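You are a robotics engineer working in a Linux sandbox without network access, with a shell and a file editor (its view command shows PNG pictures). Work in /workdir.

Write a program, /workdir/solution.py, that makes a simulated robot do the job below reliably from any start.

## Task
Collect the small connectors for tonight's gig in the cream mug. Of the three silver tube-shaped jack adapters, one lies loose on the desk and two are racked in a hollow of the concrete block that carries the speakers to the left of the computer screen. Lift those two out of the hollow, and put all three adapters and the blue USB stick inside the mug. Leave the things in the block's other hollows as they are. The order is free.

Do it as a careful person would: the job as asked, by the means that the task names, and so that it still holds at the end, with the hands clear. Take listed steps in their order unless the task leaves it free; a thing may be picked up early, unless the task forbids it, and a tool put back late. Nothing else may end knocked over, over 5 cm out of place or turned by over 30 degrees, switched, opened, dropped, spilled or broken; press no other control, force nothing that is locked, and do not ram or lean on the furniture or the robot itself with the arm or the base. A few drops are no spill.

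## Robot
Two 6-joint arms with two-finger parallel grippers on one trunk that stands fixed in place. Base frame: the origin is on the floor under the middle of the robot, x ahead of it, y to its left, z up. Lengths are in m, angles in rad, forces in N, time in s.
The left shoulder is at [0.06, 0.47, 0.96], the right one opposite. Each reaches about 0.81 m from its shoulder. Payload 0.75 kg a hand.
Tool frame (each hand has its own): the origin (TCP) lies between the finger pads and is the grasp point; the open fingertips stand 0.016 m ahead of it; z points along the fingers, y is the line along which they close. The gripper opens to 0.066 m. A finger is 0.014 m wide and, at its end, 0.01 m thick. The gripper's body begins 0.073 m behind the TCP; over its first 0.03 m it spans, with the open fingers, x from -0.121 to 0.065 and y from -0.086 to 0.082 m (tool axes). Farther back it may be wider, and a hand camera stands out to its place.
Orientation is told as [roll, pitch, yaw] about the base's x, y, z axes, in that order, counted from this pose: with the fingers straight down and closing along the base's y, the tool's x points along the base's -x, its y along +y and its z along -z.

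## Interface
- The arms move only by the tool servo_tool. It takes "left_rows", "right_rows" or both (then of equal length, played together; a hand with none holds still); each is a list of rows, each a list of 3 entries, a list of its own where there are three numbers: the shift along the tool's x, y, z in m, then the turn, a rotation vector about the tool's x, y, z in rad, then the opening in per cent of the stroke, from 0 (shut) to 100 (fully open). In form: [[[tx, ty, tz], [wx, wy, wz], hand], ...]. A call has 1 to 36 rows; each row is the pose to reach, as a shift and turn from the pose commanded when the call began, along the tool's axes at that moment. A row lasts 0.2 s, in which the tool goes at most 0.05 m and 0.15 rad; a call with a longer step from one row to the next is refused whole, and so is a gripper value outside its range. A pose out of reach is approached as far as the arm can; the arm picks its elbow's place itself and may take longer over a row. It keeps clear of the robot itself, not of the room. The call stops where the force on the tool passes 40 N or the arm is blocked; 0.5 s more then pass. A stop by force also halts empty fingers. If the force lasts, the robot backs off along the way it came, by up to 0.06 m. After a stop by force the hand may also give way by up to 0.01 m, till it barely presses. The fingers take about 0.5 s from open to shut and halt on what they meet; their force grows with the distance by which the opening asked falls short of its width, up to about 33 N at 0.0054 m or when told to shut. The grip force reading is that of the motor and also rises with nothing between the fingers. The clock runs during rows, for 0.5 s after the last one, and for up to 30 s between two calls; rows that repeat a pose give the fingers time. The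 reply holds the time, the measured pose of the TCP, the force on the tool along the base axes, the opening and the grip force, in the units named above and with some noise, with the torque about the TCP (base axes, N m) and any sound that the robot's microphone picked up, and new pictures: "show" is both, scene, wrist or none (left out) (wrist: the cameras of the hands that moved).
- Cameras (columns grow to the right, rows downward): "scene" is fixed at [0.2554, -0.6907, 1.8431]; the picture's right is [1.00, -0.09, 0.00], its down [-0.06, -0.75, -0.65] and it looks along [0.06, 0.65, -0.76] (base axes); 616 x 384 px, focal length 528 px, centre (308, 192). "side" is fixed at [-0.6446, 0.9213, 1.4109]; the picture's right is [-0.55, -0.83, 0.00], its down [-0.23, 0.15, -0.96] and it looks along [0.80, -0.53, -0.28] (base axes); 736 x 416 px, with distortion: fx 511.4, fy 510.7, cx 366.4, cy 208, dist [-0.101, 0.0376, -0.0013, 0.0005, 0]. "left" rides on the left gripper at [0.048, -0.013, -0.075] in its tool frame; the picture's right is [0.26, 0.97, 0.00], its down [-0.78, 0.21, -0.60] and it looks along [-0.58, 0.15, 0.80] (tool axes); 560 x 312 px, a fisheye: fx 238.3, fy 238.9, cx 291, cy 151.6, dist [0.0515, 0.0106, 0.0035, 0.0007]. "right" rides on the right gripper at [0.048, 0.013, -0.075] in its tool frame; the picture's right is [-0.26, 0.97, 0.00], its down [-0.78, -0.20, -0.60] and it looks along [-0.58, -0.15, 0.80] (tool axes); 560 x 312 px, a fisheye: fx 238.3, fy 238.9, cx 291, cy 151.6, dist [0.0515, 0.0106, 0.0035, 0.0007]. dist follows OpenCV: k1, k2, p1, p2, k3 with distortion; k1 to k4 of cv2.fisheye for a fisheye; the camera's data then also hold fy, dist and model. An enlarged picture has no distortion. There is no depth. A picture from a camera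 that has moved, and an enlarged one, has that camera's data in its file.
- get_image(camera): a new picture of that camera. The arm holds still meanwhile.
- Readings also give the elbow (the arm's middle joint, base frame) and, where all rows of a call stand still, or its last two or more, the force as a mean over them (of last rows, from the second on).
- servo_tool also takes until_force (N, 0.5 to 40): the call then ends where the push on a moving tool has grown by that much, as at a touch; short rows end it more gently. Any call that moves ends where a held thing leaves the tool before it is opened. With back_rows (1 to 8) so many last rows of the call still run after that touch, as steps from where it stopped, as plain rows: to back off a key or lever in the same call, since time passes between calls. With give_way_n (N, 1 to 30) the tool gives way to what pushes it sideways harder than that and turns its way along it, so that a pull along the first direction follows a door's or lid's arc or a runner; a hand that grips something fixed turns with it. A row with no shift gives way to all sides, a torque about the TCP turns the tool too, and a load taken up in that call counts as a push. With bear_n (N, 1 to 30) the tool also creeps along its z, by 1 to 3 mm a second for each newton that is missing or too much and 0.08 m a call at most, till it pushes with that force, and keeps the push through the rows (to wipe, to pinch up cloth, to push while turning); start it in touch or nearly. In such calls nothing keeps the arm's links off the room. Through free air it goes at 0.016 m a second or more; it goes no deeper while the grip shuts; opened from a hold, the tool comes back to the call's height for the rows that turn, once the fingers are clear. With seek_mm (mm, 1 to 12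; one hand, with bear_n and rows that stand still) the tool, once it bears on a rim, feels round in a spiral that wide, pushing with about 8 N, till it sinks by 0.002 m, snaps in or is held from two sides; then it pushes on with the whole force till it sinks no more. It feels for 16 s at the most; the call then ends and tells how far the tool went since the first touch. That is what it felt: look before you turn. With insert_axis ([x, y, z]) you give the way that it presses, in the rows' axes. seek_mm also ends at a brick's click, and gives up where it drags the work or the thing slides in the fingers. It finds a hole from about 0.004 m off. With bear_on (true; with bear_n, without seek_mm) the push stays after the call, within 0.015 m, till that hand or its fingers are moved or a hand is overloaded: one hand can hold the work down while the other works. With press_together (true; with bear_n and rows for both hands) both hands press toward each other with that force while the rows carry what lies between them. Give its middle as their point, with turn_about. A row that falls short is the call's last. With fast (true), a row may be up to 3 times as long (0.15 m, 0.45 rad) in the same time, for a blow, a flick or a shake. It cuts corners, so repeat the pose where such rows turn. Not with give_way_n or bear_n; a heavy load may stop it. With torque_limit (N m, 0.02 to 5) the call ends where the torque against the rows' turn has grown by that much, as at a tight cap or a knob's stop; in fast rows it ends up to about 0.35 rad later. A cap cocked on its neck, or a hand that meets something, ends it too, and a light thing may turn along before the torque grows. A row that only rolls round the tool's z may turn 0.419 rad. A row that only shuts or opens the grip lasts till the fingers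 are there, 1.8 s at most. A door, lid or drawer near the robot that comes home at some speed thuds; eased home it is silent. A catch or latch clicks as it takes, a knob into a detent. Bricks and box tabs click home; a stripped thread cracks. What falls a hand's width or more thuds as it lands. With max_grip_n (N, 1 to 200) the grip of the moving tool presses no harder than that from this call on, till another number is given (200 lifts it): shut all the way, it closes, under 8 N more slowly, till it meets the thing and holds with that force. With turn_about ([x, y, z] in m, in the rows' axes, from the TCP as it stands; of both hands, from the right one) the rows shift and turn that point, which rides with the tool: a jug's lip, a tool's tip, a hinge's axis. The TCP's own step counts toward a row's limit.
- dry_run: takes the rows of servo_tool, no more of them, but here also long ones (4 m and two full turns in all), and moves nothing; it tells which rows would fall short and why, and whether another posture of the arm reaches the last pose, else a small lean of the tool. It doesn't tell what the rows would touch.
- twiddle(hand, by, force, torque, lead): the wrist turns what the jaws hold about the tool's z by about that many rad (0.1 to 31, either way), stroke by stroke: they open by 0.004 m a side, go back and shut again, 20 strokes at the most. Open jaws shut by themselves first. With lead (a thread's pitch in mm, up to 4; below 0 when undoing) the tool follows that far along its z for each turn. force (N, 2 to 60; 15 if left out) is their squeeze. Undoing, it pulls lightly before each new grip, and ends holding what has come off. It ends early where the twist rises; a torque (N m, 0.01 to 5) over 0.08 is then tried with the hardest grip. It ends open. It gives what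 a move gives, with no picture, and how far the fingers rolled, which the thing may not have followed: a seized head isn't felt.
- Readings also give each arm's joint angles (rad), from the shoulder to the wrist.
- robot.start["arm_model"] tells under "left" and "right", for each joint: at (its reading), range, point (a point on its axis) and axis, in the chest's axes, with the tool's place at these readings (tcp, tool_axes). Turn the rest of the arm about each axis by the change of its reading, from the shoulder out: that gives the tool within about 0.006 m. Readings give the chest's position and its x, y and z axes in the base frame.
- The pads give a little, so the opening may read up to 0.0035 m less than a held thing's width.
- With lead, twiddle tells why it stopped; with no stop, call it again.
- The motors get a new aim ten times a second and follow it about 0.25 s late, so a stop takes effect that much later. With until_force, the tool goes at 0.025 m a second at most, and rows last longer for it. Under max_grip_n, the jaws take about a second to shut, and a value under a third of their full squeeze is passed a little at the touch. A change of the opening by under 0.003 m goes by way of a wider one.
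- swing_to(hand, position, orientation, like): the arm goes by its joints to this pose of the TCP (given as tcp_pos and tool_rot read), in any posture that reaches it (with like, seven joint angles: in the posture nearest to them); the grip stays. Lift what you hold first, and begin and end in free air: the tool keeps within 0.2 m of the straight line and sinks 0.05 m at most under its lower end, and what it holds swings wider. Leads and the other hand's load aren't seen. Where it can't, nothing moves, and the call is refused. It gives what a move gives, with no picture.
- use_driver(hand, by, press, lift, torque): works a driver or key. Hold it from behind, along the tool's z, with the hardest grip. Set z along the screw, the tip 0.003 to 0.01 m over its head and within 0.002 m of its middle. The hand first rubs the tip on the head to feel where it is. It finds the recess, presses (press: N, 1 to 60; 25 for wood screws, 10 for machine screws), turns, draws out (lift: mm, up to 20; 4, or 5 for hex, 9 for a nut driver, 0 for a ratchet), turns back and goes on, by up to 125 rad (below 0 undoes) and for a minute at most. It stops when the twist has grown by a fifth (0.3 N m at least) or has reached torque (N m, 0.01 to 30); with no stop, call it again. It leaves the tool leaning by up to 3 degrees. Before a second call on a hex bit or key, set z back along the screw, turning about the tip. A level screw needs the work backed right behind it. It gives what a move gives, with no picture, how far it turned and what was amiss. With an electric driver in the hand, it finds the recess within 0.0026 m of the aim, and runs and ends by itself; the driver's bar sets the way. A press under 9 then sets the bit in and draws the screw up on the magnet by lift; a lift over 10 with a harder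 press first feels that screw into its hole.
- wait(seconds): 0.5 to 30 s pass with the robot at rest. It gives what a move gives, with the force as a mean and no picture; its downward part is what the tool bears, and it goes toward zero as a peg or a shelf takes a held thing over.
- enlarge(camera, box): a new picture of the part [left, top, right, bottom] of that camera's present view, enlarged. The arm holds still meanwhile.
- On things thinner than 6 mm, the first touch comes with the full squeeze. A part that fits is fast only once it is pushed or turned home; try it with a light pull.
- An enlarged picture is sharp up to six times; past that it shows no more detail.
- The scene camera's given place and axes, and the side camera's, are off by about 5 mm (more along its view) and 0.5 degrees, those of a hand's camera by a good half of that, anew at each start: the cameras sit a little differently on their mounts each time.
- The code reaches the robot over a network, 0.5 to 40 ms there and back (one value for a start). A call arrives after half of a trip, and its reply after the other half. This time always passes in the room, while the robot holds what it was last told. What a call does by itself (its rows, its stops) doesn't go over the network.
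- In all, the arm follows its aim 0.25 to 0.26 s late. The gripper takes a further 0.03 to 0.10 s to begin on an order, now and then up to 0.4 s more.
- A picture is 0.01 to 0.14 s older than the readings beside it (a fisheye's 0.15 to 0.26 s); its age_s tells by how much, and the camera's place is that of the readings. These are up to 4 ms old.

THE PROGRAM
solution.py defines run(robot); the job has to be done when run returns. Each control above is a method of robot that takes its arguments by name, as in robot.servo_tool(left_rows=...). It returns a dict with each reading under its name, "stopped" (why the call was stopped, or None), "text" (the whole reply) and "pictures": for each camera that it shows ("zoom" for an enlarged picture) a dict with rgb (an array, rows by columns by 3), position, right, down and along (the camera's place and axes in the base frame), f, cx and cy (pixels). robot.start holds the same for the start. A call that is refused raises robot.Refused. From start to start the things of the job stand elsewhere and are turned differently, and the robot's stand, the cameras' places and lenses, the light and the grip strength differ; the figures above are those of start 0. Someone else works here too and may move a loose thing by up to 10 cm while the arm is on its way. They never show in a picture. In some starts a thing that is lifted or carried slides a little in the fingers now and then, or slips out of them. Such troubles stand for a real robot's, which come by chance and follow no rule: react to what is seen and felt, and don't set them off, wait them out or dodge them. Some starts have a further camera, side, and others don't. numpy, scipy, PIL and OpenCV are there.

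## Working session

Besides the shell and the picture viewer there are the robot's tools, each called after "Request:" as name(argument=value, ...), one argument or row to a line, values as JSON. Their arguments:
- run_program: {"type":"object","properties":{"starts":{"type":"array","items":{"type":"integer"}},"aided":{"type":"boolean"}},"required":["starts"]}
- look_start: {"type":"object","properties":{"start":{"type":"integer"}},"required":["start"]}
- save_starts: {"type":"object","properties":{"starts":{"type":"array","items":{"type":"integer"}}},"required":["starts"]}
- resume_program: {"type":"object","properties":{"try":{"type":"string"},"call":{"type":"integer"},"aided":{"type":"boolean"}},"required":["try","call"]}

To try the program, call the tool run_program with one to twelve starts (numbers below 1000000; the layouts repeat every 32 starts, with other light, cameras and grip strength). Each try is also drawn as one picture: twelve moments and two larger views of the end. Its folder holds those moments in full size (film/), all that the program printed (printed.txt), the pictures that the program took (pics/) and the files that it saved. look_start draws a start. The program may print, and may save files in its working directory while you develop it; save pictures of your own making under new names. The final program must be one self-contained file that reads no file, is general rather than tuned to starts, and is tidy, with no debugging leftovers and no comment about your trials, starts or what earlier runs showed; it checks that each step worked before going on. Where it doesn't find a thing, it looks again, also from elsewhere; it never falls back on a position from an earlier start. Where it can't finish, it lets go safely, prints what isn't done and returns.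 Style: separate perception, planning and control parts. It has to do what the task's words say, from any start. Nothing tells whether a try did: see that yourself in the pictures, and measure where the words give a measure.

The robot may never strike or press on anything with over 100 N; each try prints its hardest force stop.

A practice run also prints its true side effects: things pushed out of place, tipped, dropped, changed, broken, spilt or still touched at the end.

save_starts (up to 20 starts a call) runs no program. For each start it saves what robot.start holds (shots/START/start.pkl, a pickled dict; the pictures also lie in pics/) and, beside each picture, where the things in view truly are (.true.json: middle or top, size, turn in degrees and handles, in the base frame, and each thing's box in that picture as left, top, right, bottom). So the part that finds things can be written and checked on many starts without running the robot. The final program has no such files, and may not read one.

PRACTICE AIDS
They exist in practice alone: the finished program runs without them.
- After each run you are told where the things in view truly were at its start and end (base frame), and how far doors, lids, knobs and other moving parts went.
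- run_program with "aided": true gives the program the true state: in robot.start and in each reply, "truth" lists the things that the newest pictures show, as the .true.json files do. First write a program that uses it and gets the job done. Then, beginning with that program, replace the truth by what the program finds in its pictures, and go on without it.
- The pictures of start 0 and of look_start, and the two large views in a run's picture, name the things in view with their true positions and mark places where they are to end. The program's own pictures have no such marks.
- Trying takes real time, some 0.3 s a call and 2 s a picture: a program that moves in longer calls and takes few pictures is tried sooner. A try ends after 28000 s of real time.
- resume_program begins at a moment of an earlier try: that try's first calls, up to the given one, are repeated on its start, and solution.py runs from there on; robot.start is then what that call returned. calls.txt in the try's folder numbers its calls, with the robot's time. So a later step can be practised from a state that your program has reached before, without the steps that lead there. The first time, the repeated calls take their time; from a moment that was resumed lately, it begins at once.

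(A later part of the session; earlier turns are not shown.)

```bash
cd /workdir && cat src/40_planning.py
```

```text
# =============================================================================
# Planning
# =============================================================================

class Setback(Exception):
    """A step did not work, but may when it is tried again."""


class Room:
    """The workplace as last seen: the block with the furniture round it, the desk and the mug."""

    def __init__(self, block, mug=None):
        self.block, self.mug = block, mug

    def with_mug_shifted(self, shift):
        return Room(self.block, shifted(self.mug, shift))

    @property
    def frame(self):
        return level_pose(self.block[:3, 3], heading_of(self.block[:3, 0]) - BLOCK_SKEW)

    @property
    def desk(self):
        """The desk's level, as the block and the mug tell it."""
        return np.mean([self.block[2, 3] + DESK_LEVEL] + ([] if self.mug is None else [self.mug[2, 3]]))

    def spot(self, ahead, left):
        return np.r_[place(self.frame, (ahead, left, 0))[:2], self.desk]

    def from_furniture(self, points, pieces=FURNITURE):
        local = place(inverse(self.frame), points)
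        return np.min([box_distance(local @ turn(skew * Z), *corners) for skew, *corners in pieces], axis=0)

    def from_mug(self, points):
        if self.mug is None:
            return np.ones(points.shape[:-1])
        local = place(inverse(self.mug), points)
        body = corner_distance(np.linalg.norm(local[..., :2], axis=-1) - MUG_RADIUS, local[..., 2] - MUG_HEIGHT)
        return np.minimum(body, box_distance(local, *HANDLE_BOX))

    def near_clearance(self, points):
        """The gap to the mug, or to the furniture, whose place is known less well."""
        return min(self.from_mug(points).min(), self.from_furniture(points).min() - 0.012)

    def travel_clearance(self, points):
        """The gap to the furniture and to a mug that may stand anywhere on the desk."""
        return min(points[:, 2].min() - self.desk - MUG_HEIGHT, self.from_furniture(points).min())

    def in_sight(self, camera, points):
        lines = np.linspace(points, camera, 30)
        return min(self.from_mug(lines).min(), self.from_furniture(lines).min()) > 0

    def on_desk(self, points):
        """Whether points are well within the desk's edges."""
        ahead, left, _ = place(inverse(self.frame), points).T
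        return ahead.min() > DESK_CORNER[0] + 0.025 and left.max() < DESK_CORNER[1] - 0.015


# --- reach and routes --------------------------------------------------------

EASY_LOW = np.array([-2.8, -1.6, 0.72, -2.9, 0.2, -2.9])      # joint angles that leave room for corrections
EASY_HIGH = np.array([2.8, 1.15, 2.9, 2.9, 2.05, 2.9])
DETOURS = (     # how far the shoulder goes up and the elbow in
    (0, 0), (0.1, 0), (0.2, 0), (0.2, 0.2), (0.35, 0.1), (0.35, 0.35), (0.5, 0), (0.5, 0.3))


def within_reach(tool, side="left"):
    joints = joint_angles(tool, side)
    return joints is not None and (joints > EASY_LOW).all() and (joints < EASY_HIGH).all()


def strain(*tools):
    """A cost for a stretched arm, whose friction reads as a force on the hand."""
    return (max(1.0 - min(joint_angles(tool)[2] for tool in tools), 0) / 0.2) ** 2


def arm_cloud(joints, hand, side="left"):
    """Points of the forearm and of a hand, given in its tool frame."""
    elbow, wrist, tool = arm_points(joints, side)
    return np.vstack([place(tool, hand), around(np.linspace(wrist, elbow, 6), 0.04)])


def cloud_at(tool, hand, side="left"):
    return arm_cloud(joint_angles(tool, side), hand, side)


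def backed(tool, distance):
    return tool @ pose(-distance * Z)


def lowest(tool, points):
    return place(tool, points)[:, 2].min()


def backed_up_to(tool, hand, level):
    """The pose drawn back along the fingers until all of the hand is above a level."""
    return backed(tool, max(level - lowest(tool, hand), 0) / -tool[2, 2])


def joint_line(start, end):
    """Joint angles from start to end, close enough for one row each."""
    count = int(np.abs(end - start) @ [0.5, 0.4, 0.35, 0.2, 0.2, 0.15] / 0.05) + 3
    return np.linspace(start, end, count + 1)


def plan_route(room, start, goal, hand, side="left"):
    """Joint angles from start to goal, with as small a detour as keeps the arm clear."""
    line = joint_line(start, goal)
    arch = np.sin(np.linspace(0, np.pi, len(line)))
    routes = []
    for up, inward in DETOURS:
        route = line + np.outer(arch, [0, -up, inward, 0, 0, 0])
        gaps = np.array([room.travel_clearance(arm_cloud(joints, hand, side)) for joints in route])
        spare = (gaps - np.linspace(*np.minimum(gaps[[0, -1]], 0.035), len(line))).min()
        if spare > -0.004:
            return route
        routes.append((spare, route))
    spare, route = max(routes, key=lambda pair: pair[0])
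    if spare < -0.02:
        raise Setback("there is no free route")
    return route


def plan_view(room, spot, round_by=0.0, side="left"):
    """A hand pose from which the camera looks steeply down on a spot; round_by turns it round the spot."""
    hand, towards = hand_points(STROKE), heading_of(spot - SHOULDER[side]) + round_by
    options = lattice(span(-75, 75, 15) * DEG, span(30, 100, 10) * DEG, (0.24, 0.3))
    for swing, dip, distance in sorted(options, key=lambda o: 0.5 * abs(o[0]) + abs(o[1] - 90 * DEG) + o[2]):
        axes = pointing(towards + swing, dip)
        tool = pose(spot - distance * axes @ FREE_SIGHT, axes) @ pose(-CAMERA)
        if (within_reach(tool, side) and room.travel_clearance(cloud_at(tool, hand, side)) > 0.03
                and room.from_furniture(np.linspace(place(tool, CAMERA), spot, 20)[:-3]).min() > 0):
            return tool
    return None


# --- on the desk -------------------------------------------------------------

TRAVEL_HEIGHT = MUG_HEIGHT + 0.03
EASY_COST = 3.0     # a grasp that costs more is an awkward one


@dataclasses.dataclass
class Grasp:
    """The hand's pose in the frame of a connector or of the block, its opening, the room it has and its cost."""
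    tool: np.ndarray
    opening: float
    gap: float
    cost: float


def cheapest(grasps):
    return min(filter(None, grasps), key=lambda grasp: grasp.cost, default=None)


def stand_off(tool, hand):
    """Where the approach to a grasp on the desk begins."""
    return backed_up_to(tool, hand, lowest(tool, hand) + TRAVEL_HEIGHT)


def approach_gap(room, tool, hand, least=-np.inf):
    """The narrowest gap on the approach to a grasp; the check ends at the first one under least."""
    gap = np.inf
    for step in straight_line(tool, stand_off(tool, hand), 0.025, first=True):
        gap = min(gap, room.near_clearance(cloud_at(step, hand)) if within_reach(step) else -1)
        if gap <= least:
            break
    return gap


@functools.cache
def grasp_options(shape):
    """Ways to take a lying connector: cost, hand's axes, place along it and opening, best first.

    A skewed grasp turns the connector as the fingers close; in a leaning one a finger stands higher.
    """
    skew, grip, play, back, dip, lean = lattice(span(-45, 45, 15) * DEG, shape.grips, (0.018, 0.01), (0, np.pi),
                                                span(60, 130, 5) * DEG, span(-16, 16, 4) * DEG).T
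    opening = shape.width / np.cos(skew) + 0.012 * np.abs(np.tan(skew)) + play
    axes = (turn(np.outer(skew, Z)) @ turn(np.outer(lean, X))
            @ turn(np.outer(back, Z)) @ turn(np.outer(np.pi / 2 + dip, Y)))
    costs = (1.5 * np.abs(skew) + 3 * skew ** 2 + 30 * np.abs(grip - grip[0]) + 40 * (play[0] - play)
             + 0.7 * np.arccos(-(axes @ unit(TIP - CAMERA))[:, 2]) ** 2 + 0.3 * np.arccos(-axes[:, 2, 2])
             + ((shape.width + 0.01) * lean / (0.35 * shape.height)) ** 2)
    return [(costs[i], axes[i], grip[i], opening[i]) for i in np.argsort(costs)]


def plan_desk_grasp(room, connector, most=np.inf):
    """A grasp along the fingers, as square and as well seen as the room allows; None if all cost too much."""
    desk, best = connector.ground(), None
    for cost, axes, grip, opening in grasp_options(connector.shape):
        if cost >= most:
            break
        hand = hand_points(opening)
        tool = connector.pose @ pose(grip * X, axes) @ pose(-TIP)
        tool = backed(tool, (desk - lowest(tool, fingers(opening))) / -tool[2, 2])
        ends = tool, stand_off(tool, hand)
        if lowest(tool, HAND_BODY) < desk + 0.008 or not all(map(within_reach, ends)):
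            continue
        cost += strain(*ends)
        if cost < most:
            least = max(0.016 - 0.007 * np.sqrt(most - cost), 0)
            gap = approach_gap(room, tool, hand, least)
            if gap > least:
                most = cost + (max(0.016 - gap, 0) / 0.007) ** 2
                best = Grasp(inverse(connector.pose) @ tool, opening, gap, most)
    return best


def is_square(shape, opening):
    """Whether fingers that are this far apart hold such a connector across its body."""
    return opening < shape.width + 0.005


def as_held(connector, hand, opening):
    """A lying connector in the tool frame, once the fingers have centred and perhaps squared it."""
    if not is_square(connector.shape, opening):
        held = connector.seen_from(hand)
        return Item(held.shape, shifted(held.pose, -held.middle()[1] * Y))
    along = unit(np.cross(hand[:3, 1], Z))
    along *= np.sign(along @ connector.pose[:3, 0])
    grip = place(hand, TIP)
    start = grip - along * ((grip - connector.at(0)) @ connector.pose[:3, 0])
    lying = level_pose(np.r_[start[:2], connector.pose[2, 3]], heading_of(along))
    return Item(connector.shape, lying).seen_from(hand)


def plan_put_down(room, tool, hand):
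    """Where to bring a held connector down on a free part of the desk, at about its present slant."""
    spots = [room.spot(-0.19, left) for left in (-0.03, -0.13, -0.25)]
    spot = max(spots, key=lambda spot: min(room.from_mug(spot), 0.09))
    dip = np.clip(np.arccos(-tool[2, 0]), 65 * DEG, 110 * DEG)
    sides = [heading_of(spot - SHOULDER["left"]) + swing * DEG for swing in (0, 45, -45, 90, -90)]
    options = [backed_up_to(hand_at(spot, dip, side), hand, room.desk) for side in sides]
    return max(options, key=lambda option: min(approach_gap(room, option, hand), 0.02))


# --- in the mug --------------------------------------------------------------

RELEASE_PLAY = 0.005
MUG_ROOM = MUG_BORE - 0.0065    # the radius within which hand and connector may go down
MUG_KEEP_FREE = 0.035           # the height that the connectors in the mug may take up


def mug_entries(hand, held, dips, guarded):
    """For each dip, the hand's pose that takes the held connector deepest into a mug, and that depth.

    The pose counts from the mug's foot. Out to the guarded radius, the hand stays over the rim.
    """
    centres = lattice(*[span(-0.03, 0.03, 0.002)] * 2)
    for dip in dips:
        axes = pointing(0, dip)
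        points, load = hand @ axes.T, held.points() @ axes.T
        radii = np.linalg.norm(points[:, :2] - centres[:, None], axis=-1)
        rims = np.where((radii > MUG_ROOM) & (radii < guarded), points[:, 2], 1).min(1) - 0.008
        rims = np.minimum(rims, load[:, 2].min() + MUG_HEIGHT - MUG_KEEP_FREE)
        best = np.argmax(rims - 0.05 * np.linalg.norm(centres - load[:, :2].mean(0), axis=1))
        depth = rims[best] - load[:, 2].mean()
        if depth > 0.004:
            yield pose(-np.r_[centres[best], rims[best] - MUG_HEIGHT], axes), depth


def plan_release(room, hand, held, start):
    """The hand's pose for letting go, as a shift from the mug's foot.

    A far mug is reached only with a flat hand, whose body then sinks beside it.
    """
    towards = heading_of(room.mug[:3, 3] - SHOULDER["left"])
    for dips, guarded in ((span(40, 130, 10), np.inf), (span(20, 160, 5), MUG_RADIUS + 0.02)):
        entries, options = mug_entries(hand, held, dips * DEG, guarded), []
        for (entry, depth), swing in itertools.product(entries, span(-180, 170, 10) * DEG):
            entry = level_pose((0, 0, 0), towards + swing) @ entry
            way = way_into_mug(room.mug, entry, hand)
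            if all(map(within_reach, way)):
                body = place(way[-1], HAND_BODY)
                gap = min(room.from_furniture(cloud_at(step, hand)).min() for step in way)
                if gap > 0.012 and room.from_mug(body).min() > 0.007 and body[:, 2].min() > room.desk + 0.025:
                    options.append((-40 * depth + 0.2 * np.abs(joint_angles(way[0]) - start).sum()
                                    + 100 * max(0.03 - gap, 0) + strain(*way), entry))
        if options:
            return min(options, key=lambda option: option[0])[1]
    raise Setback("the hand cannot get into the mug")


def way_into_mug(mug, entry, hand):
    """The poses on the way into the mug: in view of it, just over its rim, and inside."""
    inside, rim = shifted(entry, mug[:3, 3]), mug[2, 3] + MUG_HEIGHT
    over = shifted(inside, (rim + 0.012 - lowest(inside, hand)) * Z)
    return backed_up_to(over, hand, rim + 0.05), over, inside


# --- sliding the mug ---------------------------------------------------------

PINCH_OPENING = 0.026


def plan_pinch(room, shift, start):
    """The hand's pose with its pads round the mug's wall, for sliding it by a shift; or None.

    The pose counts from the mug's foot.
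    """
    hand, options = hand_points(PINCH_OPENING), []
    behind_pads = hand[hand[:, 2] < -0.017]
    for bearing, side, dip in lattice(span(45, 315, 15), (-90, 90), span(50, 130, 10)) * DEG:
        outward = heading_of(room.mug[:3, 0]) + bearing
        entry = hand_at(turn(outward * Z) @ X * (MUG_RADIUS + MUG_BORE) / 2, dip, outward + side, TIP / 3)
        entry = shifted(entry, (MUG_HEIGHT + 0.006 - lowest(entry, behind_pads)) * Z)
        way = [step for mug in (room.mug, shifted(room.mug, shift)) for step in way_into_mug(mug, entry, hand)]
        if all(map(within_reach, way)) and min(room.from_furniture(cloud_at(step, hand)).min() for step in way) > 0.02:
            travel = np.abs(joint_angles(way[0]) - start).sum()
            options.append((3 * np.cos(dip) ** 2 + 0.2 * travel + strain(*way), entry))
    return min(options, key=lambda option: option[0], default=(0, None))[1]


def plan_mug_shift(room, connector, others, start):
    """The least shift of the mug, past the other connectors, that frees a good grasp; None if none is of use."""
    lying, body = np.vstack([item.points(0.01) for item in (connector, *others)]), np.vstack([MUG_OUTLINE, HANDLE_LOOP])

    def gaps(shift):
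        moved = room.with_mug_shifted(shift)
        return np.array([moved.from_mug(lying).min(), moved.from_furniture(place(moved.mug, body)).min()])

    least = np.minimum(gaps(np.zeros(3)), (0.006, 0.02)) - 0.001
    shifts = [shift for shift in sorted(lattice(*[span(-0.1, 0.1, 0.02)] * 2, [0]), key=np.linalg.norm)
              if room.on_desk(place(room.mug, MUG_OUTLINE) + shift)
              and all((gaps(share * shift) > least).all() for share in span(0.1, 1, 0.1))]
    ideal = plan_desk_grasp(Room(room.block), connector)
    for dearer, shift in itertools.product((1, 2.2), shifts) if ideal else ():
        if plan_desk_grasp(room.with_mug_shifted(shift), connector, ideal.cost + dearer):
            if not shift.any():
                return None
            if plan_pinch(room, shift, start) is not None:
                return shift
    return None


# --- in the hollow (poses in the block's frame) ------------------------------

def block_clearance(points):
    """The room that points in the block's frame have at the adapters' hollow.

    A gap in front of the block counts threefold, since nothing has to slide along there.
    """
    inside, before = -box_distance(points, *HOLLOW_ROOM), -3 * points[..., 0]
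    both = np.hypot(np.maximum(inside, 0), np.maximum(before, 0))
    return np.where(both > 0, both, np.maximum(inside, before))


def hand_at(spot, dip, yaw=0.0, point=HEEL):
    """The pose that brings a point of the hand, its heel unless told otherwise, to a spot."""
    return pose(spot, pointing(yaw, dip)) @ pose(-point)


AMPLE_GAP = 0.003


def raised(tool, hand):
    """The pose, lifted off the hollow's floor as far as its roof allows."""
    points = place(tool, hand)
    top = points[points[:, 0] > 0, 2].max(initial=0)
    return shifted(tool, np.clip(HOLLOW_ROOM[1][2] - AMPLE_GAP - top, 0, 0.008) * Z)


def best_slant(room, spots, costs, point, opening, dips, best_dip, least_gap, play=lambda yaw: 1, held=None):
    """Choose a spot for a point of the hand, and a dip and yaw that leave the fingers room.

    play(yaw) is their gap to what lies between them. Gives the grasp, or None.
    """
    hand = np.vstack([fingers(opening), HAND_BODY[::3]] + ([held.points(0.005)] if held else [])) - point
    grasps = []
    for dip, yaw in lattice(dips, span(-20, 20, 2) * DEG):
        tool = room.block @ hand_at(spots[0], dip, yaw, point)
        if within_reach(tool):
            points = hand @ pointing(yaw, dip).T
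            near = points[points[:, 0] + spots[:, 0].max() > -AMPLE_GAP]
            gaps = np.minimum(block_clearance(spots[:, None] + near).min(1, initial=1), play(yaw))
            awkward = 1.5 * abs(yaw) + abs(dip - best_dip) + strain(tool) / 2
            totals = costs + 600 * np.maximum(AMPLE_GAP - gaps, 0) + awkward
            choice = np.where(gaps > least_gap, totals, np.inf).argmin()
            if gaps[choice] > least_gap:
                grasps.append(Grasp(hand_at(spots[choice], dip, yaw, point), opening, gaps[choice], totals[choice]))
    return cheapest(grasps)


def plan_barrel_grasp(room, face, least_bite=0.006, least_gap=0.002):
    """The pose from which the fingers sink round the barrel with this face, or None if they cannot get there."""
    bite, aside = lattice(span(0.012, least_bite, -0.003), span(-0.004, 0.004, 0.001)).T
    spots = np.column_stack([face[0] + bite, face[1] + aside, np.full_like(bite, HOLLOW_FLOOR + AMPLE_GAP)])
    costs = 6000 * (bite.max() - bite) ** 2 + 40 * np.abs(aside)
    options = []
    for opening in (0.024, 0.02, 0.017):
        def play(yaw):
            return (opening - ADAPTER.width) / 2 - np.maximum(np.abs(aside), np.abs(aside - bite * np.tan(yaw)))

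        options.append(best_slant(room, spots, costs, HEEL, opening, span(0, 24, 3) * DEG, 18 * DEG, least_gap, play))
    return cheapest(options)


def first_to_grasp(room, faces):
    """The first of these barrel faces that the fingers can get at, with its grasp; or None, None."""
    for face in faces:
        grasp = plan_barrel_grasp(room, face)
        if grasp:
            return face, grasp
    return None, None


WAY_OUT = np.array([(0.005, -0.016), (-0.125, -0.069)])     # the heel's way past the recorder, over the bare desk


# --- the shim ----------------------------------------------------------------

SHIM_OPENING = 0.04
SHIM_HOLDS = {      # each hand's pose in the shim's frame
    "right": hand_at((0.022, 0, -0.006), 40 * DEG),
    "left": hand_at((SHIM.length - 0.02, 0, -0.001), 0, np.pi, TIP)}
MEETINGS = [        # the shim's poses for changing hands
    pose((0.33, -0.07, 1.1), turn(heading * DEG * Z) @ turn(-rise * DEG * Y)) for heading, rise in ((90, 6), (100, 0))]
MOST_RAKED = 0.064      # how far the shim's end may come to the front without its middle leaving the shelf
OVERHANG = 0.0105       # how far a barrel may stand over the hollow's edge
PIN_TOP = AXIS_HEIGHT + ADAPTER.plug_width / 2


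def stretch(tool):
    """How much farther a pose takes the right wrist from its shoulder than the arm works well."""
    return max(np.linalg.norm(place(tool, -WRIST_TO_TCP * Z) - SHOULDER["right"]) - 0.558, 0)


def plan_rake(shim, home):
    """The shut right hand's pose just behind the shim's end and its way to the front; None if that is of no use."""
    way = min(MOST_RAKED - np.linalg.norm((shim - home)[:2, 3]), 0.032)
    if way < 0.015 or stretch(shim @ SHIM_HOLDS["right"]) < 0.028:
        return None
    starts = [shim @ hand_at((0.02, -0.026, -SHIM.height / 2), dip, yaw)
              for dip, yaw in lattice(span(40, 26, -2), (-75, -60)) * DEG]
    start = min(starts, key=stretch)
    if stretch(start) > 0.036:
        raise Setback("the shim is out of reach")
    return start, (way + 0.012) * shim[:3, 1] * [1, 1, 0]


def plan_shim_grip(shim):
    """The right hand's pose at the lying shim's end, in its frame. If need be it is skewed; the grip turns the shim."""
    heel = place(SHIM_HOLDS["right"], HEEL) + 0.004 * Z
    grips = [hand_at(heel, 40 * DEG, yaw) for yaw in span(0, -27, -3) * DEG]
    return min(grips, key=lambda grip: max(stretch(shim @ grip), 0.014))


def plan_shim_return(home):
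    """The pose for laying the shim back: as near to the one it had as the right hand reaches with ease."""
    nearer = unit((SHOULDER["right"] - home[:3, 3]) * [1, 1, 0])
    middle = SHIM.length / 2 * X
    options = [(np.hypot(angle, 13 * shift), shifted(home @ level_pose(middle, angle) @ pose(-middle), shift * nearer))
               for angle, shift in lattice(span(0, -22, -2) * DEG, span(0, 0.033, 0.003))]
    return min(options, key=lambda option: option[0] + 10 * stretch(option[1] @ SHIM_HOLDS["right"]))[1]


def plan_stroke(room, held, opening, face):
    """The hand's poses with the shim over an adapter, slanting down on its barrel's far edge, and drawn to the front.

    An adapter too close to a wall for the fingers is drawn over the edge of the hollow.
    """
    tip, beyond = place(held.pose, -SHIM.height / 2 * Z), span(0.014, 0.005, -0.001)
    spots = [face[0] + ADAPTER.body_length, np.clip(face[1], -0.029, 0.029), PIN_TOP] + np.outer(beyond, X)
    costs, pitch = 3 * ((beyond[0] - beyond) / 0.008) ** 2, np.arcsin(-held.pose[0, 0])
    over, down = (best_slant(room, spots + height * Z, costs, tip, opening, span(0, 26, 1) * DEG,
                             20 * DEG - pitch, 0.001, held=held) for height in (0.007, 0))
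    if over is None or down is None:
        raise Setback("the shim does not reach the adapter")
    goal = 0.006 if plan_barrel_grasp(room, np.r_[0.01, face[1:]]) or face[0] > 0.03 else -OVERHANG
    return over.tool, shifted(down.tool, -0.003 * Z), shifted(down.tool, (goal - face[0], 0, -0.005))
```

```bash
cd /workdir && cat src/50_control.py; sed -n 1,260p src/60_job.py
```

```text
# =============================================================================
# Control
# =============================================================================

ROW_TIME = 0.2
EMPTY = 0.003       # shut fingers that read less than this hold nothing


class Arm:
    """One arm, steered by its joints so that their sag and friction can be made up for.

    A driven joint stops short of its command by its sag and by its friction band.
    Both come from a model of the load, with a part that is learnt while moving.
    """

    SETTLED = np.array([0.0012, 0.0015, 0.002, 0.004, 0.003, 0.006])
    MOST_LEARNT = np.array([0.02, 0.008])

    def __init__(self, robot, side):
        self.robot, self.side = robot, side
        self.learnt = np.zeros((6, 2))
        self.doubt = np.tile(np.diag([0.005, 0.002]) ** 2, (6, 1, 1))
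        self.held = None
        self.read(robot.start)
        self.grip = 100.0 * min(self.opening / STROKE, 1.0)
        self.synchronise()

    def read(self, reply):
        angles = reply[self.side + "_tool_rot"]
        self.tool = pose(reply[self.side + "_tcp_pos"], Rotation.from_euler("xyz", angles).as_matrix() @ FINGERS_DOWN)
        self.joint_readings = reply[self.side + "_joint angles"]
        self.joints = joint_angles(self.tool, self.side)
        if self.joints is None:
            self.joints = np.delete(self.joint_readings, 2)
        self.opening = reply[self.side + "_opening"]

    def hand(self):
        """Points of the hand and of what it holds, in the tool frame."""
        return np.vstack([hand_points(self.opening)] + ([self.held.points()] if self.held else []))

    def synchronise(self):
        """Command the pose that the hand has, so that the command is known exactly."""
        self.driven = np.zeros(6)
        self.command = self.command_for(self.joints, 0)
        angles = Rotation.from_matrix(self.command[:3, :3] @ FINGERS_DOWN).as_euler("xyz")
        with contextlib.suppress(self.robot.Refused):
            self.read(self.robot.swing_to(hand=self.side, position=self.command[:3, 3].tolist(),
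                                          orientation=angles.tolist(), like=list(self.joint_readings)))

    def command_for(self, joints, driven):
        """The pose to command so that joints driven one way (or 0: at rest) come to these angles."""
        _, wrist, tool = arm_points(joints, self.side)
        lever = np.hypot(*((wrist + tool[:3, 3]) / 2 - SHOULDER[self.side])[:2])
        sag = self.learnt[:, 0] + [0, 0.008 - 0.068 * lever, -0.006, 0, 0, 0]
        band = self.learnt[:, 1] + [0.002, 0.003 + 0.033 * lever, 0.006, 0.003, 0.003, 0.002]
        return tool_pose(joints + sag + driven * band, self.side)

    def learn(self, short, distance):
        """Update each driven joint's sag and band from how far it fell short (a Kalman step)."""
        self.doubt[:, 0, 0] += (0.0005 + 0.015 * min(distance, 0.5)) ** 2
        for joint in np.flatnonzero(self.driven):
            effect = np.array([1, self.driven[joint]])
            gain = self.doubt[joint] @ effect / (effect @ self.doubt[joint] @ effect + 0.002 ** 2)
            self.learnt[joint] = np.clip(self.learnt[joint] + gain * short[joint], -self.MOST_LEARNT, self.MOST_LEARNT)
            self.doubt[joint] += np.diag([0, 0.0003 ** 2]) - np.outer(gain, effect @ self.doubt[joint])

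    def send(self, commands):
        """Play tool poses as rows."""
        for first in range(0, len(commands), 36):
            part = commands[first:first + 36]
            steps = [inverse(self.command) @ command for command in part]
            rows = [[step[:3, 3].tolist(), turn_vector(step[:3, :3]).tolist(), self.grip] for step in steps]
            reply = self.robot.servo_tool(**{self.side + "_rows": rows})
            self.command = part[-1]
            self.read(reply)
            halted = reply["stopped"] or "out of reach" in reply["text"]
            if halted:
                self.synchronise()
            if self.held and self.opening < EMPTY:
                lost, self.held = self.held, None
                raise Setback(f"the {lost.shape.name} has slipped out of the fingers")
            if halted:
                raise Setback(reply["stopped"] or "a pose is out of reach")

    def follow(self, path, free=True):
        """Drive through joint angles.

        A free move, one without a touch, is learnt from and ends with the joints eased
        into the middle of their friction bands, where they do not creep.
        """
        start = reached = self.joints
        commands = [self.command]
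        for joints in path:
            change = joints - reached
            self.driven = np.where(np.abs(change) > self.SETTLED, np.sign(change), self.driven)
            if len(commands) == 1:
                commands.append(self.command_for(start, self.driven))
            reached = np.where(change * self.driven > 0, joints, reached)
            commands.append(self.command_for(reached, self.driven))
        commands += [commands[-1]] * 2
        if free:
            commands.append(self.command_for(reached, 0))
        self.send(in_rows(commands))
        if free:
            self.learn(reached - self.joints, np.abs(reached - start).max())
            self.driven = np.zeros(6)

    def settle(self, target, within):
        """Correct what is left of a move, unless something is in the way."""
        goal, learnt, misses = self.solve(target), self.learnt.copy(), []
        for _ in range(4):
            miss = inverse(self.tool) @ target
            misses.append(max(np.linalg.norm(place(miss, TIP) - TIP), np.linalg.norm(turn_vector(miss[:3, :3])) / 20))
            if misses[-1] < within:
                return
            if len(misses) > 2 and misses[-1] > 0.7 * misses[-3]:
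                self.learnt = learnt
                return
            self.follow([goal])

    def solve(self, target):
        joints = joint_angles(target, self.side)
        if joints is None or (joints < JOINT_LOW).any() or (joints > JOINT_HIGH).any():
            raise Setback("a pose is out of reach")
        return joints

    def travel(self, target, room=None):
        """Go to a pose by the joints, round the room's obstacles if they are known."""
        goal = self.solve(target)
        route = plan_route(room, self.joints, goal, self.hand(), self.side) if room else joint_line(self.joints, goal)
        self.follow(route[1:])
        self.settle(target, 0.005)

    def move(self, target, speed=0.05, within=0.0008):
        """Go to a pose in a straight line."""
        self.follow(self.line_to(target, speed))
        self.settle(target, within)

    def press(self, target, speed=0.015):
        """Go towards a pose in a straight line, as far as the soft joints push."""
        self.follow(self.line_to(target, speed), free=False)

    def bear_down(self, way=np.zeros(3)):
        """Press on what the hand stands on, and slide some way over it."""
        start = shifted(self.tool, -0.008 * Z)
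        self.follow([self.solve(step) for step in straight_line(start, shifted(start, way), 0.005, first=True)], False)

    def line_to(self, target, speed):
        path = np.array([self.solve(step) for step in straight_line(self.tool, target, speed * ROW_TIME)])
        if np.abs(np.diff(path, axis=0, prepend=[self.joints])).max() > 0.8:
            raise Setback("the wrist would have to flip")
        return path

    def touch_down(self, farthest, way=-Z):
        """Go down some way in small steps until the hand is held up; gives the level of the touch."""
        start, hand, levels = self.tool, self.hand(), []
        for depth in np.arange(0.003, farthest, 0.003):
            goal = shifted(start, -depth * way / way[2])
            self.press(goal)
            levels.append(lowest(self.tool, hand))
            if len(levels) > 2 and levels[-1] - lowest(goal, hand) > 0.0035 and np.ptp(levels[-3:]) < 0.0016:
                return levels[-1]
        raise Setback("the fingers met nothing")

    def set_opening(self, opening):
        self.grip = float(np.clip(100 * opening / STROKE, 0, 100))
        self.send([self.command] * 3)

    def feels_something(self):
        """Shut the fingers and tell whether something is between them."""
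        self.set_opening(0)
        return self.opening > EMPTY

    def release(self, opening):
        self.held = None
        self.set_opening(opening)


def in_rows(poses):
    """The poses after the first, with more between them where a step is too long for one row."""
    return [step for start, end in zip(poses, poses[1:]) for step in straight_line(start, end, 0.045, 0.14)]


class Eyes:
    """The camera on an arm's hand."""

    def __init__(self, robot, arm):
        self.robot, self.arm = robot, arm
        self.mount = np.eye(4)
        self.wide = None

    def view_of(self, picture, load):
        return View(picture, self.arm.tool, self.arm.opening, self.mount, load)

    def look(self, past_load=False):
        """A new picture; what the hand holds is masked, unless that is what is looked at."""
        picture = self.robot.get_image(camera=self.arm.side)["pictures"][self.arm.side]
        self.wide = self.view_of(picture, None if past_load else self.arm.held)
        return self.wide

    def look_closely(self, points):
        """An enlarged picture round these points."""
        size = self.wide.size
        pixels = self.wide.pixels(place(self.wide.hand @ inverse(self.arm.tool), points))
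        half = np.clip(np.ptp(pixels, axis=0).max() / 2, size[0] / 12, size.min() / 2)
        middle = np.clip((pixels.min(0) + pixels.max(0)) / 2, half, size - half)
        box = [int(edge) for edge in np.r_[middle - half, middle + half]]
        return self.view_of(self.robot.enlarge(camera=self.arm.side, box=box)["pictures"]["zoom"], self.wide.held)


# =============================================================================
# The job
# =============================================================================

PARKED = pose((0.2, -0.55, 1.15), FINGERS_DOWN)
CALIBRATION_POSES = [pose((0.3, 0.55, 1.1), pointing(heading * DEG, dip * DEG))
                     for heading, dip in ((55, 28), (75, 40), (30, 60))]
SURVEY_POSES = [pose(position, pointing(heading * DEG, 25 * DEG)) for position, heading in
                (((0.33, 0.25, 1.08), 10), ((0.33, 0.45, 1.08), 15), ((0.3, 0.1, 1.1), 25), ((0.33, 0.65, 1.1), 10))]
DESK_SPOTS = (      # in the workplace's frame: ahead, left, and how far round the spot to look from
    (-0.15, -0.19, 0), (-0.17, -0.03, 0), (-0.06, -0.13, 0.5), (-0.18, -0.33, 0), (-0.06, -0.28, -0.5),
    (-0.15, -0.19, 0.9), (-0.15, -0.19, -0.9))
HOLLOW_VIEWPOINTS = ((-0.06, 0.038, 0.03), (-0.06, -0.033, 0.03), (-0.055, 0.0, 0.02))
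SHELF_SPOTS = ((0.07, -0.47, 0), (0.07, -0.47, 0.6), (0.07, -0.33, 0), (0.07, -0.62, 0))
BEHIND_SHIM = np.array([-0.08, 0, 0.04])   # how a viewpoint shifts when the hand holds the shim
OVER_SHIM = hand_at((0.03, 0, 0.015), 42 * DEG, -55 * DEG)      # in the shim's frame
MOST_RAKES = 4
MOST_STROKES = 8
SIGHT_DEPTH = 0.038     # with the fingers deeper in, the camera is too close to the block
MOST_TRIES = 5


class Job:
    def __init__(self, robot):
        self.robot = robot
        self.arm = Arm(robot, "left")
        self.eyes = Eyes(robot, self.arm)
        self.helper = Eyes(robot, Arm(robot, "right"))
        self.room = None
        self.mug_known = False
        self.mug_offset = np.zeros(3)       # how far the hand has slid it
        self.way_out = None
        self.wanted = {ADAPTER: 3, STICK: 1}
        self.strokes = MOST_STROKES
        self.left_racked = 0
        self.shim_home = None
        self.shim_borrowed = False

    # --- the order of work ---------------------------------------------------

    def run(self):
        preparations = self.park_other_arm, self.calibrate, self.locate_block, self.locate_mug
        if all(self.persist(step) for step in preparations):
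            self.collect()
        if self.arm.held:
            self.persist(self.put_down)
        if not self.mug_in_place():
            self.persist(lambda: self.slide_mug(-self.mug_offset))
        self.persist(self.stand_clear)
        self.report()

    def report(self):
        missing = ", ".join(f"{count} x {shape.name}" for shape, count in self.wanted.items() if count)
        print(f"Not seen to go into the mug: {missing}." if missing else "All four connectors are in the mug.")
        if self.left_racked:
            print(f"Still in the hollow, out of the fingers' reach: {self.left_racked} x {ADAPTER.name}.")
        if self.shim_borrowed:
            print("The wooden shim was not seen back on the shelf.")
        if not self.mug_in_place():
            print("The mug is not back in its place.")

    def collect(self):
        """Empty the hollow and the desk; go round again for what has gone astray."""
        sources = [self.fetch_racked] + [functools.partial(self.fetch_loose, shape) for shape in self.wanted]
        for _ in range(3):
            for fetch in sources:
                for _ in range(MOST_TRIES):
                    self.persist(fetch)
                    if not self.arm.held:
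                        break
                    shape = self.arm.held.shape
                    fit = shape in self.wanted and is_square(shape, self.arm.opening)
                    self.persist(self.deliver if fit else self.put_down)
                    if self.arm.held:
                        return
            if not any(self.wanted.values()):
                return

    def persist(self, step):
        """Try a step until it works, and tell whether it did."""
        for _ in range(MOST_TRIES):
            try:
                step()
                return True
            except (Setback, self.robot.Refused) as setback:
                print(f"Setback: {setback}")
                with contextlib.suppress(Setback, self.robot.Refused):
                    self.back_out()
        return False

    def back_out(self):
        if self.way_out:
            self.way_out()
            self.way_out = None

    def go(self, target):
        self.back_out()
        self.arm.travel(target, self.room)

    def grip(self, connector, frame=np.eye(4)):
        """Shut the fingers on a connector whose pose is given in that frame."""
        before = self.arm.opening
        if not self.arm.feels_something():
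            self.arm.set_opening(before)
            raise Setback(f"the fingers did not get the {connector.shape.name}")
        self.arm.held = as_held(connector, inverse(frame) @ self.arm.tool, self.arm.opening)

    # --- getting ready, and ending -------------------------------------------

    def park_other_arm(self):
        self.helper.arm.travel(PARKED)

    def calibrate(self):
        for tool in CALIBRATION_POSES:
            self.arm.travel(tool)
            self.arm.set_opening(STROKE)
            self.eyes.mount = np.eye(4)
            round_tips = lattice((-0.015, 0.015), (-0.04, 0.04), (0, -0.015))
            views = [self.eyes.look(), self.eyes.look_closely(place(self.arm.tool, TIP + round_tips))]
            self.arm.set_opening(0.022)
            views.append(self.eyes.look_closely(place(self.arm.tool, TIP + 0.6 * round_tips)))
            self.eyes.mount, merit = find_mount(views)
            if merit > 0.55:
                return
        raise Setback("the camera does not make out the fingers")

    def locate_block(self):
        for tool in SURVEY_POSES:
            self.arm.travel(tool)
            self.arm.set_opening(STROKE)
            block, merit = find_block(self.eyes.look())
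            if merit > 0.76:
                self.room = Room(block)
                return
        raise Setback("the concrete block was not found")

    def put_down(self):
        """Lay what the hand holds on a free part of the desk."""
        self.back_out()
        if self.arm.held:
            hand = self.arm.hand()
            tool = plan_put_down(self.room, self.arm.tool, hand)
            self.go(stand_off(tool, hand))
            self.way_out = self.rise
            self.arm.move(backed_up_to(tool, hand, self.room.desk + 0.02), 0.1, 0.003)
            self.arm.touch_down(0.06)
            self.arm.release(self.arm.opening + 0.015)

    def stand_clear(self):
        self.go(SURVEY_POSES[0])

    # --- the hollow ----------------------------------------------------------

    def fetch_racked(self):
        """Take an adapter out of the hollow; one that the fingers cannot get at is pulled forward first."""
        while self.wanted[ADAPTER] and not self.arm.held:
            faces = self.look_into_hollow()
            face, grasp = first_to_grasp(self.room, faces)
            self.left_racked = 0 if grasp else len(faces)
            if grasp:
                self.take_barrel(face, grasp)
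            elif faces and self.strokes:
                self.use_shim()
            else:
                return

    def sight_block(self):
        block, merit = follow_block(self.eyes.look(), self.room.block)
        if merit < 0.6:
            raise Setback("the block's hollows were not recognised")
        self.room.block = self.eyes.wide.block = block

    def steer(self, target, within=0.001):
        """Bring the hand to a pose in the block's frame, by eye."""
        for _ in range(3):
            self.arm.move(self.room.block @ target, 0.025)
            if place(target, HEEL)[0] > SIGHT_DEPTH:
                return
            self.sight_block()
            if np.linalg.norm(place(self.arm.tool, TIP) - place(self.room.block @ target, TIP)) < within:
                return

    def in_block_frame(self):
        return inverse(self.room.block) @ self.arm.tool

    def draw_back(self, depth=-0.05):
        """Lift the fingers a little and draw them straight back until the heel is at that depth."""
        here = self.in_block_frame()
        way = place(here, HEEL)[0] - depth
        if way > 0:
            self.arm.move(self.room.block @ shifted(here, (-min(way, 0.006), 0, 0.002)), within=0.003)
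            self.arm.move(self.room.block @ shifted(here, (-way, 0, 0.005)), within=0.003)

    def leave_hollow(self):
        """Draw the hand out and to the right, so that an adapter is not carried over the recorder's buttons."""
        here = self.in_block_frame()
        depth, aside, _ = place(here, HEEL)
        if self.arm.held and self.arm.held.shape == SHIM:
            self.draw_back(BEHIND_SHIM[0] - 0.05)
            self.arm.move(self.room.block @ hand_at(BEHIND_SHIM + (-0.13, 0, 0.05), 25 * DEG), 0.2, 0.01)
            return
        if self.arm.held and depth > -0.03:
            self.draw_back(WAY_OUT[0, 0])
            shift = min(WAY_OUT[0, 0] - depth, -0.002), WAY_OUT[0, 1] - aside, 0.005
            self.arm.move(self.room.block @ shifted(here, shift), within=0.0015)
        else:
            self.draw_back()
        self.arm.move(self.room.block @ hand_at(np.r_[WAY_OUT[1], 0.025], 20 * DEG), 0.2, 0.01)

    def look_into_hollow(self):
        """The faces of the adapters in the hollow, those nearest to the way out first."""
        aloof = BEHIND_SHIM if self.arm.held else np.zeros(3)
        if self.way_out == self.leave_hollow:
            self.draw_back(aloof[0] - 0.05)
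        else:
            self.go(self.room.block @ hand_at(aloof + (-0.13, 0, 0.05), 25 * DEG))
            self.sight_block()
            self.way_out = self.leave_hollow
        if not self.arm.held:
            self.arm.set_opening(STROKE)
        views = []
        for heel in HOLLOW_VIEWPOINTS:
            self.arm.move(self.room.block @ hand_at(aloof + heel, 20 * DEG), 0.1, 0.004)
            self.sight_block()
            views.append(self.eyes.look_closely(place(self.room.block, 1.15 * MOUTHS[0])))
            views[-1].block = self.room.block
        faces = [face for merit, face in find_barrel_faces(views) if merit > 0.42]
        return sorted(faces, key=lambda face: face[0] + face[1] / 2)

    def enter(self, target, lead, face):
        """Steer along the hollow to just above a pose, halting with the leading point before the mouth and a deep face.

        The way begins a little nearer to the middle, away from the mouth's edge.
        """
        above, (depth, aside, _) = raised(target, self.arm.hand()), place(target, lead)
        self.steer(shifted(above, (min(face[0], 0) - 0.012 - depth, np.clip(-aside, -0.003, 0.003), 0)), 0.002)
        if face[0] > 0.018:
            self.steer(shifted(above, (face[0] - 0.008 - depth) * X), 0.002)
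        self.steer(above, 0.002)

    def take_barrel(self, face, grasp):
        self.arm.set_opening(grasp.opening)
        self.enter(grasp.tool, HEEL, face)
        self.arm.press(self.room.block @ shifted(grasp.tool, -AMPLE_GAP * Z))
        self.grip(Item(ADAPTER, pose(np.r_[face[:2], AXIS_HEIGHT])), self.room.block)

    # --- the shim ------------------------------------------------------------

    def use_shim(self):
        """Borrow the shim from the shelf, which only the right hand reaches, and put it back."""
        lend, give_back = (functools.partial(self.pass_shim, *pair, itertools.cycle(MEETINGS))
                           for pair in ((self.helper, self.eyes), (self.eyes, self.helper)))
        self.go(backed(MEETINGS[0] @ SHIM_HOLDS["left"], 0.12))
        if not all(self.persist(step) for step in (self.take_shim, lend, self.pull_forward)):
            self.strokes = 0
        if self.arm.held:
            self.persist(give_back)
        if self.helper.arm.held:
```

```bash
cd /workdir && sed -n 261,600p src/60_job.py
```

```text
            self.persist(self.lay_shim_back)
        self.persist(self.park_other_arm)

    def sight_shim(self, eyes, guess, leeway):
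        """The shim's pose near a guess, from an enlarged picture."""
        eyes.look(past_load=True)
        shim, merit = follow_shim(eyes.look_closely(around(place(guess, SHIM.points()), leeway)), guess, leeway)
        if merit < 0.7:
            raise Setback("the shim is not where it was")
        return shim

    def sight_held_shim(self):
        shim, merit = fit_held_shim(self.eyes.look(past_load=True), self.arm.tool @ self.arm.held.pose)
        if merit < 0.4:
            raise Setback("the shim was not made out in the fingers")
        self.arm.held = Item(SHIM, inverse(self.arm.tool) @ shim)

    def search_shim(self):
        eyes, arm = self.helper, self.helper.arm
        for ahead, left, round_by in SHELF_SPOTS:
            spot = place(self.room.frame, (ahead, left, BLOCK_FOOT))
            tool = plan_view(self.room, spot, round_by, arm.side)
            if tool is not None:
                arm.travel(tool, self.room)
                arm.set_opening(STROKE)
                shim, merit = find_shim(eyes.look(), spot, 0.12)
                if merit > 0.7:
                    return shim
        raise Setback("no shim was found on the shelf")

    def take_shim(self):
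        """Grip the shim's end by its edges; if the hand cannot get square to it, rake the shim nearer first."""
        arm, shim = self.helper.arm, self.stand_before_shim(self.search_shim(), OVER_SHIM)
        if self.shim_home is None:
            self.shim_home = shim
        for _ in range(MOST_RAKES):
            rake = plan_rake(shim, self.shim_home)
            if not rake:
                break
            start, way = rake
            self.land(start, 0)
            arm.bear_down(way)
            self.back_out()
            shim = self.stand_before_shim(shifted(shim, 0.5 * way), OVER_SHIM)
        shim = self.stand_before_shim(shim, plan_shim_grip(shim))
        hold = plan_shim_grip(shim)
        arm.move(backed(shim @ hold, 0.06), within=0.002)
        shim, _ = fit_shim(self.helper.look(), shim, [0.004] * 3 + [0.005] * 3)
        self.land(shim @ hold, SHIM_OPENING)
        arm.set_opening(SHIM.width + 0.008)
        arm.bear_down()
        self.grip_shim(arm)
        self.shim_borrowed = True
        self.back_out()

    def stand_before_shim(self, shim, tool):
        """Look at the shim from where the way to a pose in its frame begins."""
        self.helper.arm.travel(backed(shim @ tool, 0.11), self.room)
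        self.helper.arm.set_opening(STROKE)
        return self.sight_shim(self.helper, shim, 0.03)

    def land(self, tool, opening):
        """Bring the right hand down on the shelf."""
        arm, self.way_out = self.helper.arm, self.leave_shelf
        arm.set_opening(opening)
        arm.move(shifted(tool, 0.016 * Z), within=0.0015)
        arm.touch_down(0.05)

    def grip_shim(self, arm):
        if not arm.feels_something() or abs(arm.opening - SHIM.width) > 0.004:
            arm.set_opening(SHIM_OPENING)
            raise Setback("the fingers did not get the shim")
        arm.held = Item(SHIM, inverse(SHIM_HOLDS[arm.side]))

    def leave_shelf(self):
        arm = self.helper.arm
        arm.move(shifted(arm.tool, 0.01 * Z), 0.025, 0.005)
        arm.move(shifted(backed(arm.tool, 0.04), 0.03 * Z), 0.1, 0.01)

    def pass_shim(self, giver, taker, meetings):
        """Hand the shim over in the air: the giver holds it out, and the taker steers round its free end."""
        if not giver.arm.held:
            raise Setback("the shim is lost")
        arm, hold, shim = taker.arm, SHIM_HOLDS[taker.arm.side], next(meetings)
        self.back_out()
        arm.travel(backed(shim @ hold, 0.12), self.room)
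        arm.set_opening(STROKE)
        giver.arm.travel(shim @ inverse(giver.arm.held.pose), self.room)
        self.way_out = functools.partial(arm.move, arm.tool, 0.1, 0.01)
        for distance, leeway in ((0.07, 0.036), (0.035, 0.009), (0, 0.009)):
            arm.move(backed(shim @ hold, distance), within=0.0015)
            shim = self.sight_shim(taker, shim, leeway)
        arm.move(shim @ hold)
        self.grip_shim(arm)
        self.way_out = None
        giver.arm.release(SHIM_OPENING)
        giver.arm.move(backed(giver.arm.tool, 0.1), 0.1, 0.01)

    def pull_forward(self):
        """Stroke the nearest adapter to the front with the shim, until the fingers can get at one."""
        while self.arm.held:
            faces = self.look_into_hollow()
            if not faces or first_to_grasp(self.room, faces)[1]:
                return
            if not self.strokes:
                raise Setback("the shim does not bring the adapter forward")
            self.strokes -= 1
            self.sight_held_shim()
            over, down, drawn = plan_stroke(self.room, self.arm.held, self.arm.opening, faces[0])
            self.enter(over, self.arm.held.at(0), faces[0])
            self.arm.press(self.room.block @ down)
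            self.arm.press(self.room.block @ drawn, 0.025)
            self.arm.move(self.room.block @ shifted(drawn, (0.002, 0, 0.013)), within=0.002)

    def lay_shim_back(self):
        arm, shim = self.helper.arm, plan_shim_return(self.shim_home)
        if arm.held:
            tool = shim @ SHIM_HOLDS[arm.side]
            arm.travel(shifted(backed(tool, 0.07), 0.02 * Z), self.room)
            self.land(shifted(tool, 0.008 * Z), 0)
            arm.release(0.03)
            self.back_out()
        self.stand_before_shim(shim, OVER_SHIM)
        self.shim_borrowed = False

    # --- the desk ------------------------------------------------------------

    def desk_views(self, spots):
        """Look at these spots of the desk one after the other: yields the spot and the picture."""
        for ahead, left, round_by in spots:
            spot = self.room.spot(ahead, left)
            tool = plan_view(self.room, spot, round_by)
            if tool is not None:
                self.go(tool)
                if not self.arm.held:
                    self.arm.set_opening(STROKE)
                yield spot, self.eyes.look()

    def search(self, shape):
        """A connector of this shape on the desk, or None. One look will do if none is missing."""
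        self.locate_mug()
        missing = self.wanted[shape] > (self.left_racked if shape == ADAPTER else 0)
        for spot, view in self.desk_views(DESK_SPOTS if missing else DESK_SPOTS[:1]):
            self.note_mug(view)
            for merit, guess in find_connectors(view, shape, spot, 0.16, 0.0015, count=4):
                middle = guess.middle()
                if merit > 0.24 and self.room.on_desk(middle) and self.room.in_sight(view.camera[:3, 3], middle):
                    zoom = self.eyes.look_closely(middle + circle(0.06))
                    merit, found = find_connectors(zoom, shape, middle - shape.height / 2 * Z, 0.012, 0.001)[0]
                    if merit > 0.48:
                        return with_plug(zoom, found) if shape.blue else found
        return None

    def sight_connector(self, view, connector, desk, reach):
        """The connector as this picture shows it, lying on a desk at that level."""
        middle, camera = connector.middle(), view.camera[:3, 3]
        level = desk + connector.shape.height / 2
        spot = camera + (middle - camera) * (level - camera[2]) / (middle[2] - camera[2])
        heading = heading_of(connector.pose[:3, 0])
        merit, found = find_again(view, connector.shape, np.r_[spot[:2], desk], reach, heading)
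        if merit < 0.3:
            raise Setback(f"the {connector.shape.name} is not where it was")
        return found

    def fetch_loose(self, shape):
        connector = None if self.arm.held else self.search(shape)
        if connector:
            self.pick_up(*self.line_up(connector))

    def make_room(self, connector):
        """A grasp for a connector. If the mug leaves only an awkward one, it is slid aside first."""
        self.locate_mug()
        grasp = plan_desk_grasp(self.room, connector, EASY_COST)
        if grasp is None:
            others = [self.search(shape) for shape, count in self.wanted.items() if count and shape != connector.shape]
            shift = plan_mug_shift(self.room, connector, filter(None, others), self.arm.joints)
            if shift is not None:
                self.slide_mug(shift)
            grasp = plan_desk_grasp(self.room, connector)
        if grasp is None:
            raise Setback(f"the hand has no room at the {connector.shape.name}")
        return grasp

    def line_up(self, connector):
        """Bring the hand over a connector, in a way that leaves it room: gives the connector and the grasp."""
        for last in (False, False, True):
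            grasp, before = self.make_room(connector), connector.middle()
            hand = hand_points(grasp.opening)
            self.go(stand_off(connector.pose @ grasp.tool, hand))
            view = self.eyes.look()
            connector = self.sight_connector(view, connector, connector.ground(), 0.035)
            drift = connector.middle() - before
            if not self.note_mug(view) and np.linalg.norm(drift) < 0.015:    # an error of the readings shifts both
                self.room.mug = shifted(self.room.mug, drift)
            gap = approach_gap(self.room, connector.pose @ grasp.tool, hand)
            if gap > 0 if last else gap > min(grasp.gap - 0.002, 0.006) and self.mug_known:
                return connector, grasp
        raise Setback(f"the hand has no room at the {connector.shape.name}")

    def pick_up(self, connector, grasp):
        """Steer the fingers down round a connector, without turning the hand, and shut them."""
        shape, desk, hand = connector.shape, connector.ground(), hand_points(grasp.opening)
        axes, tip = (connector.pose @ grasp.tool)[:3, :3], place(grasp.tool, TIP)

        def above(level):
            return backed_up_to(pose(place(connector.pose, tip), axes) @ pose(-TIP), hand, level)

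        self.arm.set_opening(grasp.opening)
        self.way_out = self.rise
        for height in (0.06, 0.025):
            self.arm.move(above(desk + height), 0.08, 0.002)
            connector = self.sight_connector(self.eyes.look(), connector, desk, 0.015)
        level = desk + 0.014
        for tolerance in (0.004, 0.005, 0.007):
            self.arm.move(above(level), within=0.001)
            desk = self.arm.touch_down(0.05, axes[:, 2])
            connector = self.sight_connector(self.eyes.look(), connector, desk, 0.012)
            miss = place(inverse(connector.pose), place(self.arm.tool, TIP)) - tip
            if np.abs(miss[:2]).max() < tolerance:
                break
            level = desk + 0.005
            self.arm.move(backed_up_to(self.arm.tool, hand, level), within=0.003)
        else:
            raise Setback(f"the fingers did not get round the {shape.name}")
        lean = abs(self.arm.tool[2, 1])
        if lean * grasp.opening > 0.005:    # the lower finger of a leaning hand leaves the desk as it closes
            self.arm.set_opening((grasp.opening + shape.width) / 2)
        self.arm.press(shifted(self.arm.tool, -(0.001 + lean * (grasp.opening - shape.width)) * Z))
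        self.grip(connector)

    def rise(self):
        """Draw back along the fingers to the height for travel."""
        self.arm.move(backed_up_to(self.arm.tool, self.arm.hand(), self.room.desk + TRAVEL_HEIGHT), 0.1, 0.005)

    # --- the mug -------------------------------------------------------------

    def locate_mug(self):
        """Find the mug and its handle, unless they are known."""
        if self.mug_known:
            return
        for spot, view in self.desk_views(DESK_SPOTS):
            mug, merit = find_mug(view, spot, 0.2, 0.04)
            if merit > 0.2:
                foot = np.r_[mug[:2, 3], spot[2]]
                tool = plan_view(self.room, foot + 0.04 * Z)
                if tool is not None:
                    self.go(tool)
                    view = self.eyes.look()
                    mug, merit = find_mug(view, foot, 0.12, 0.04)
            if merit > 0.45:
                self.room.mug, self.mug_known = with_handle(view, mug), True
                return
        raise Setback("the mug was not found")

    def note_mug(self, view, reach=0.13):
        """Follow the mug if the picture shows it, and tell whether it does. Moved far, it may have turned too."""
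        mug, merit = find_mug(view, self.room.mug[:3, 3], reach)
        if merit > 0.42:
            shift = mug[:3, 3] - self.room.mug[:3, 3]
            self.room.mug = shifted(self.room.mug, shift)
            self.mug_known &= np.linalg.norm(shift[:2]) < 0.04
        return merit > 0.42

    def sight_mug(self, reach):
        if not (self.note_mug(self.eyes.look(), reach) and self.mug_known):
            self.mug_known = False
            raise Setback("the mug is not where it was")

    def enter_mug(self, entry, hand):
        """Steer the hand down to a pose that counts from the mug's foot."""
        self.go(way_into_mug(self.room.mug, entry, hand)[0])
        self.sight_mug(0.13)
        self.way_out = self.rise
        self.arm.move(way_into_mug(self.room.mug, entry, hand)[1], 0.08, 0.002)
        self.sight_mug(0.02)
        _, over, inside = way_into_mug(self.room.mug, entry, hand)
        self.arm.move(over, within=0.001)
        self.way_out = self.leave_mug
        self.arm.move(inside, within=0.002)

    def leave_mug(self):
        above = self.room.mug[2, 3] + MUG_HEIGHT + 0.032 - lowest(self.arm.tool, self.arm.hand())
        self.arm.move(shifted(self.arm.tool, above * Z), 0.1, 0.005)

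    def mug_in_place(self):
        return np.linalg.norm(self.mug_offset) < 0.015

    def slide_mug(self, shift):
        """Take the mug by its wall and slide it over the desk."""
        self.locate_mug()
        entry = plan_pinch(self.room, shift, self.arm.joints)
        if entry is None or self.arm.held:
            raise Setback("the hand cannot take the mug")
        self.arm.set_opening(PINCH_OPENING)
        self.enter_mug(entry, hand_points(PINCH_OPENING))
        start, mug, offset = self.arm.tool, self.room.mug, self.mug_offset
        try:
            if self.arm.feels_something():
                self.arm.move(shifted(start, shift), within=0.003)
        finally:
            self.room.mug = shifted(mug, (self.arm.tool - start)[:3, 3])
            self.arm.set_opening(PINCH_OPENING)
            self.back_out()
            self.mug_known &= self.note_mug(self.eyes.look())
            self.mug_offset = offset + (self.room.mug - mug)[:3, 3] * [1, 1, 0]
        if np.linalg.norm(self.mug_offset - offset - shift) > 0.015:
            raise Setback("the mug did not follow the hand")

    def deliver(self):
        """Lower the held connector into the mug and let it go there."""
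        self.back_out()
        held = self.arm.held
        if not held:
            return
        self.locate_mug()
        opening = max(self.arm.opening, held.shape.width) + RELEASE_PLAY
        hand = np.vstack([hand_points(opening), held.points()])
        self.enter_mug(plan_release(self.room, hand, held, self.arm.joints), hand)
        load = place(inverse(self.room.mug) @ self.arm.tool, held.middle())
        if load[2] > MUG_HEIGHT or np.linalg.norm(load[:2]) > MUG_ROOM:
            raise Setback(f"the {held.shape.name} did not get into the mug")
        self.arm.release(opening)
        self.back_out()
        if self.arm.feels_something():
            self.arm.held = held
            raise Setback(f"the {held.shape.name} is still in the fingers")
        self.wanted[held.shape] = max(self.wanted[held.shape] - 1, 0)
        print(f"A {held.shape.name} is in the mug.")


def run(robot):
    Job(robot).run()
```

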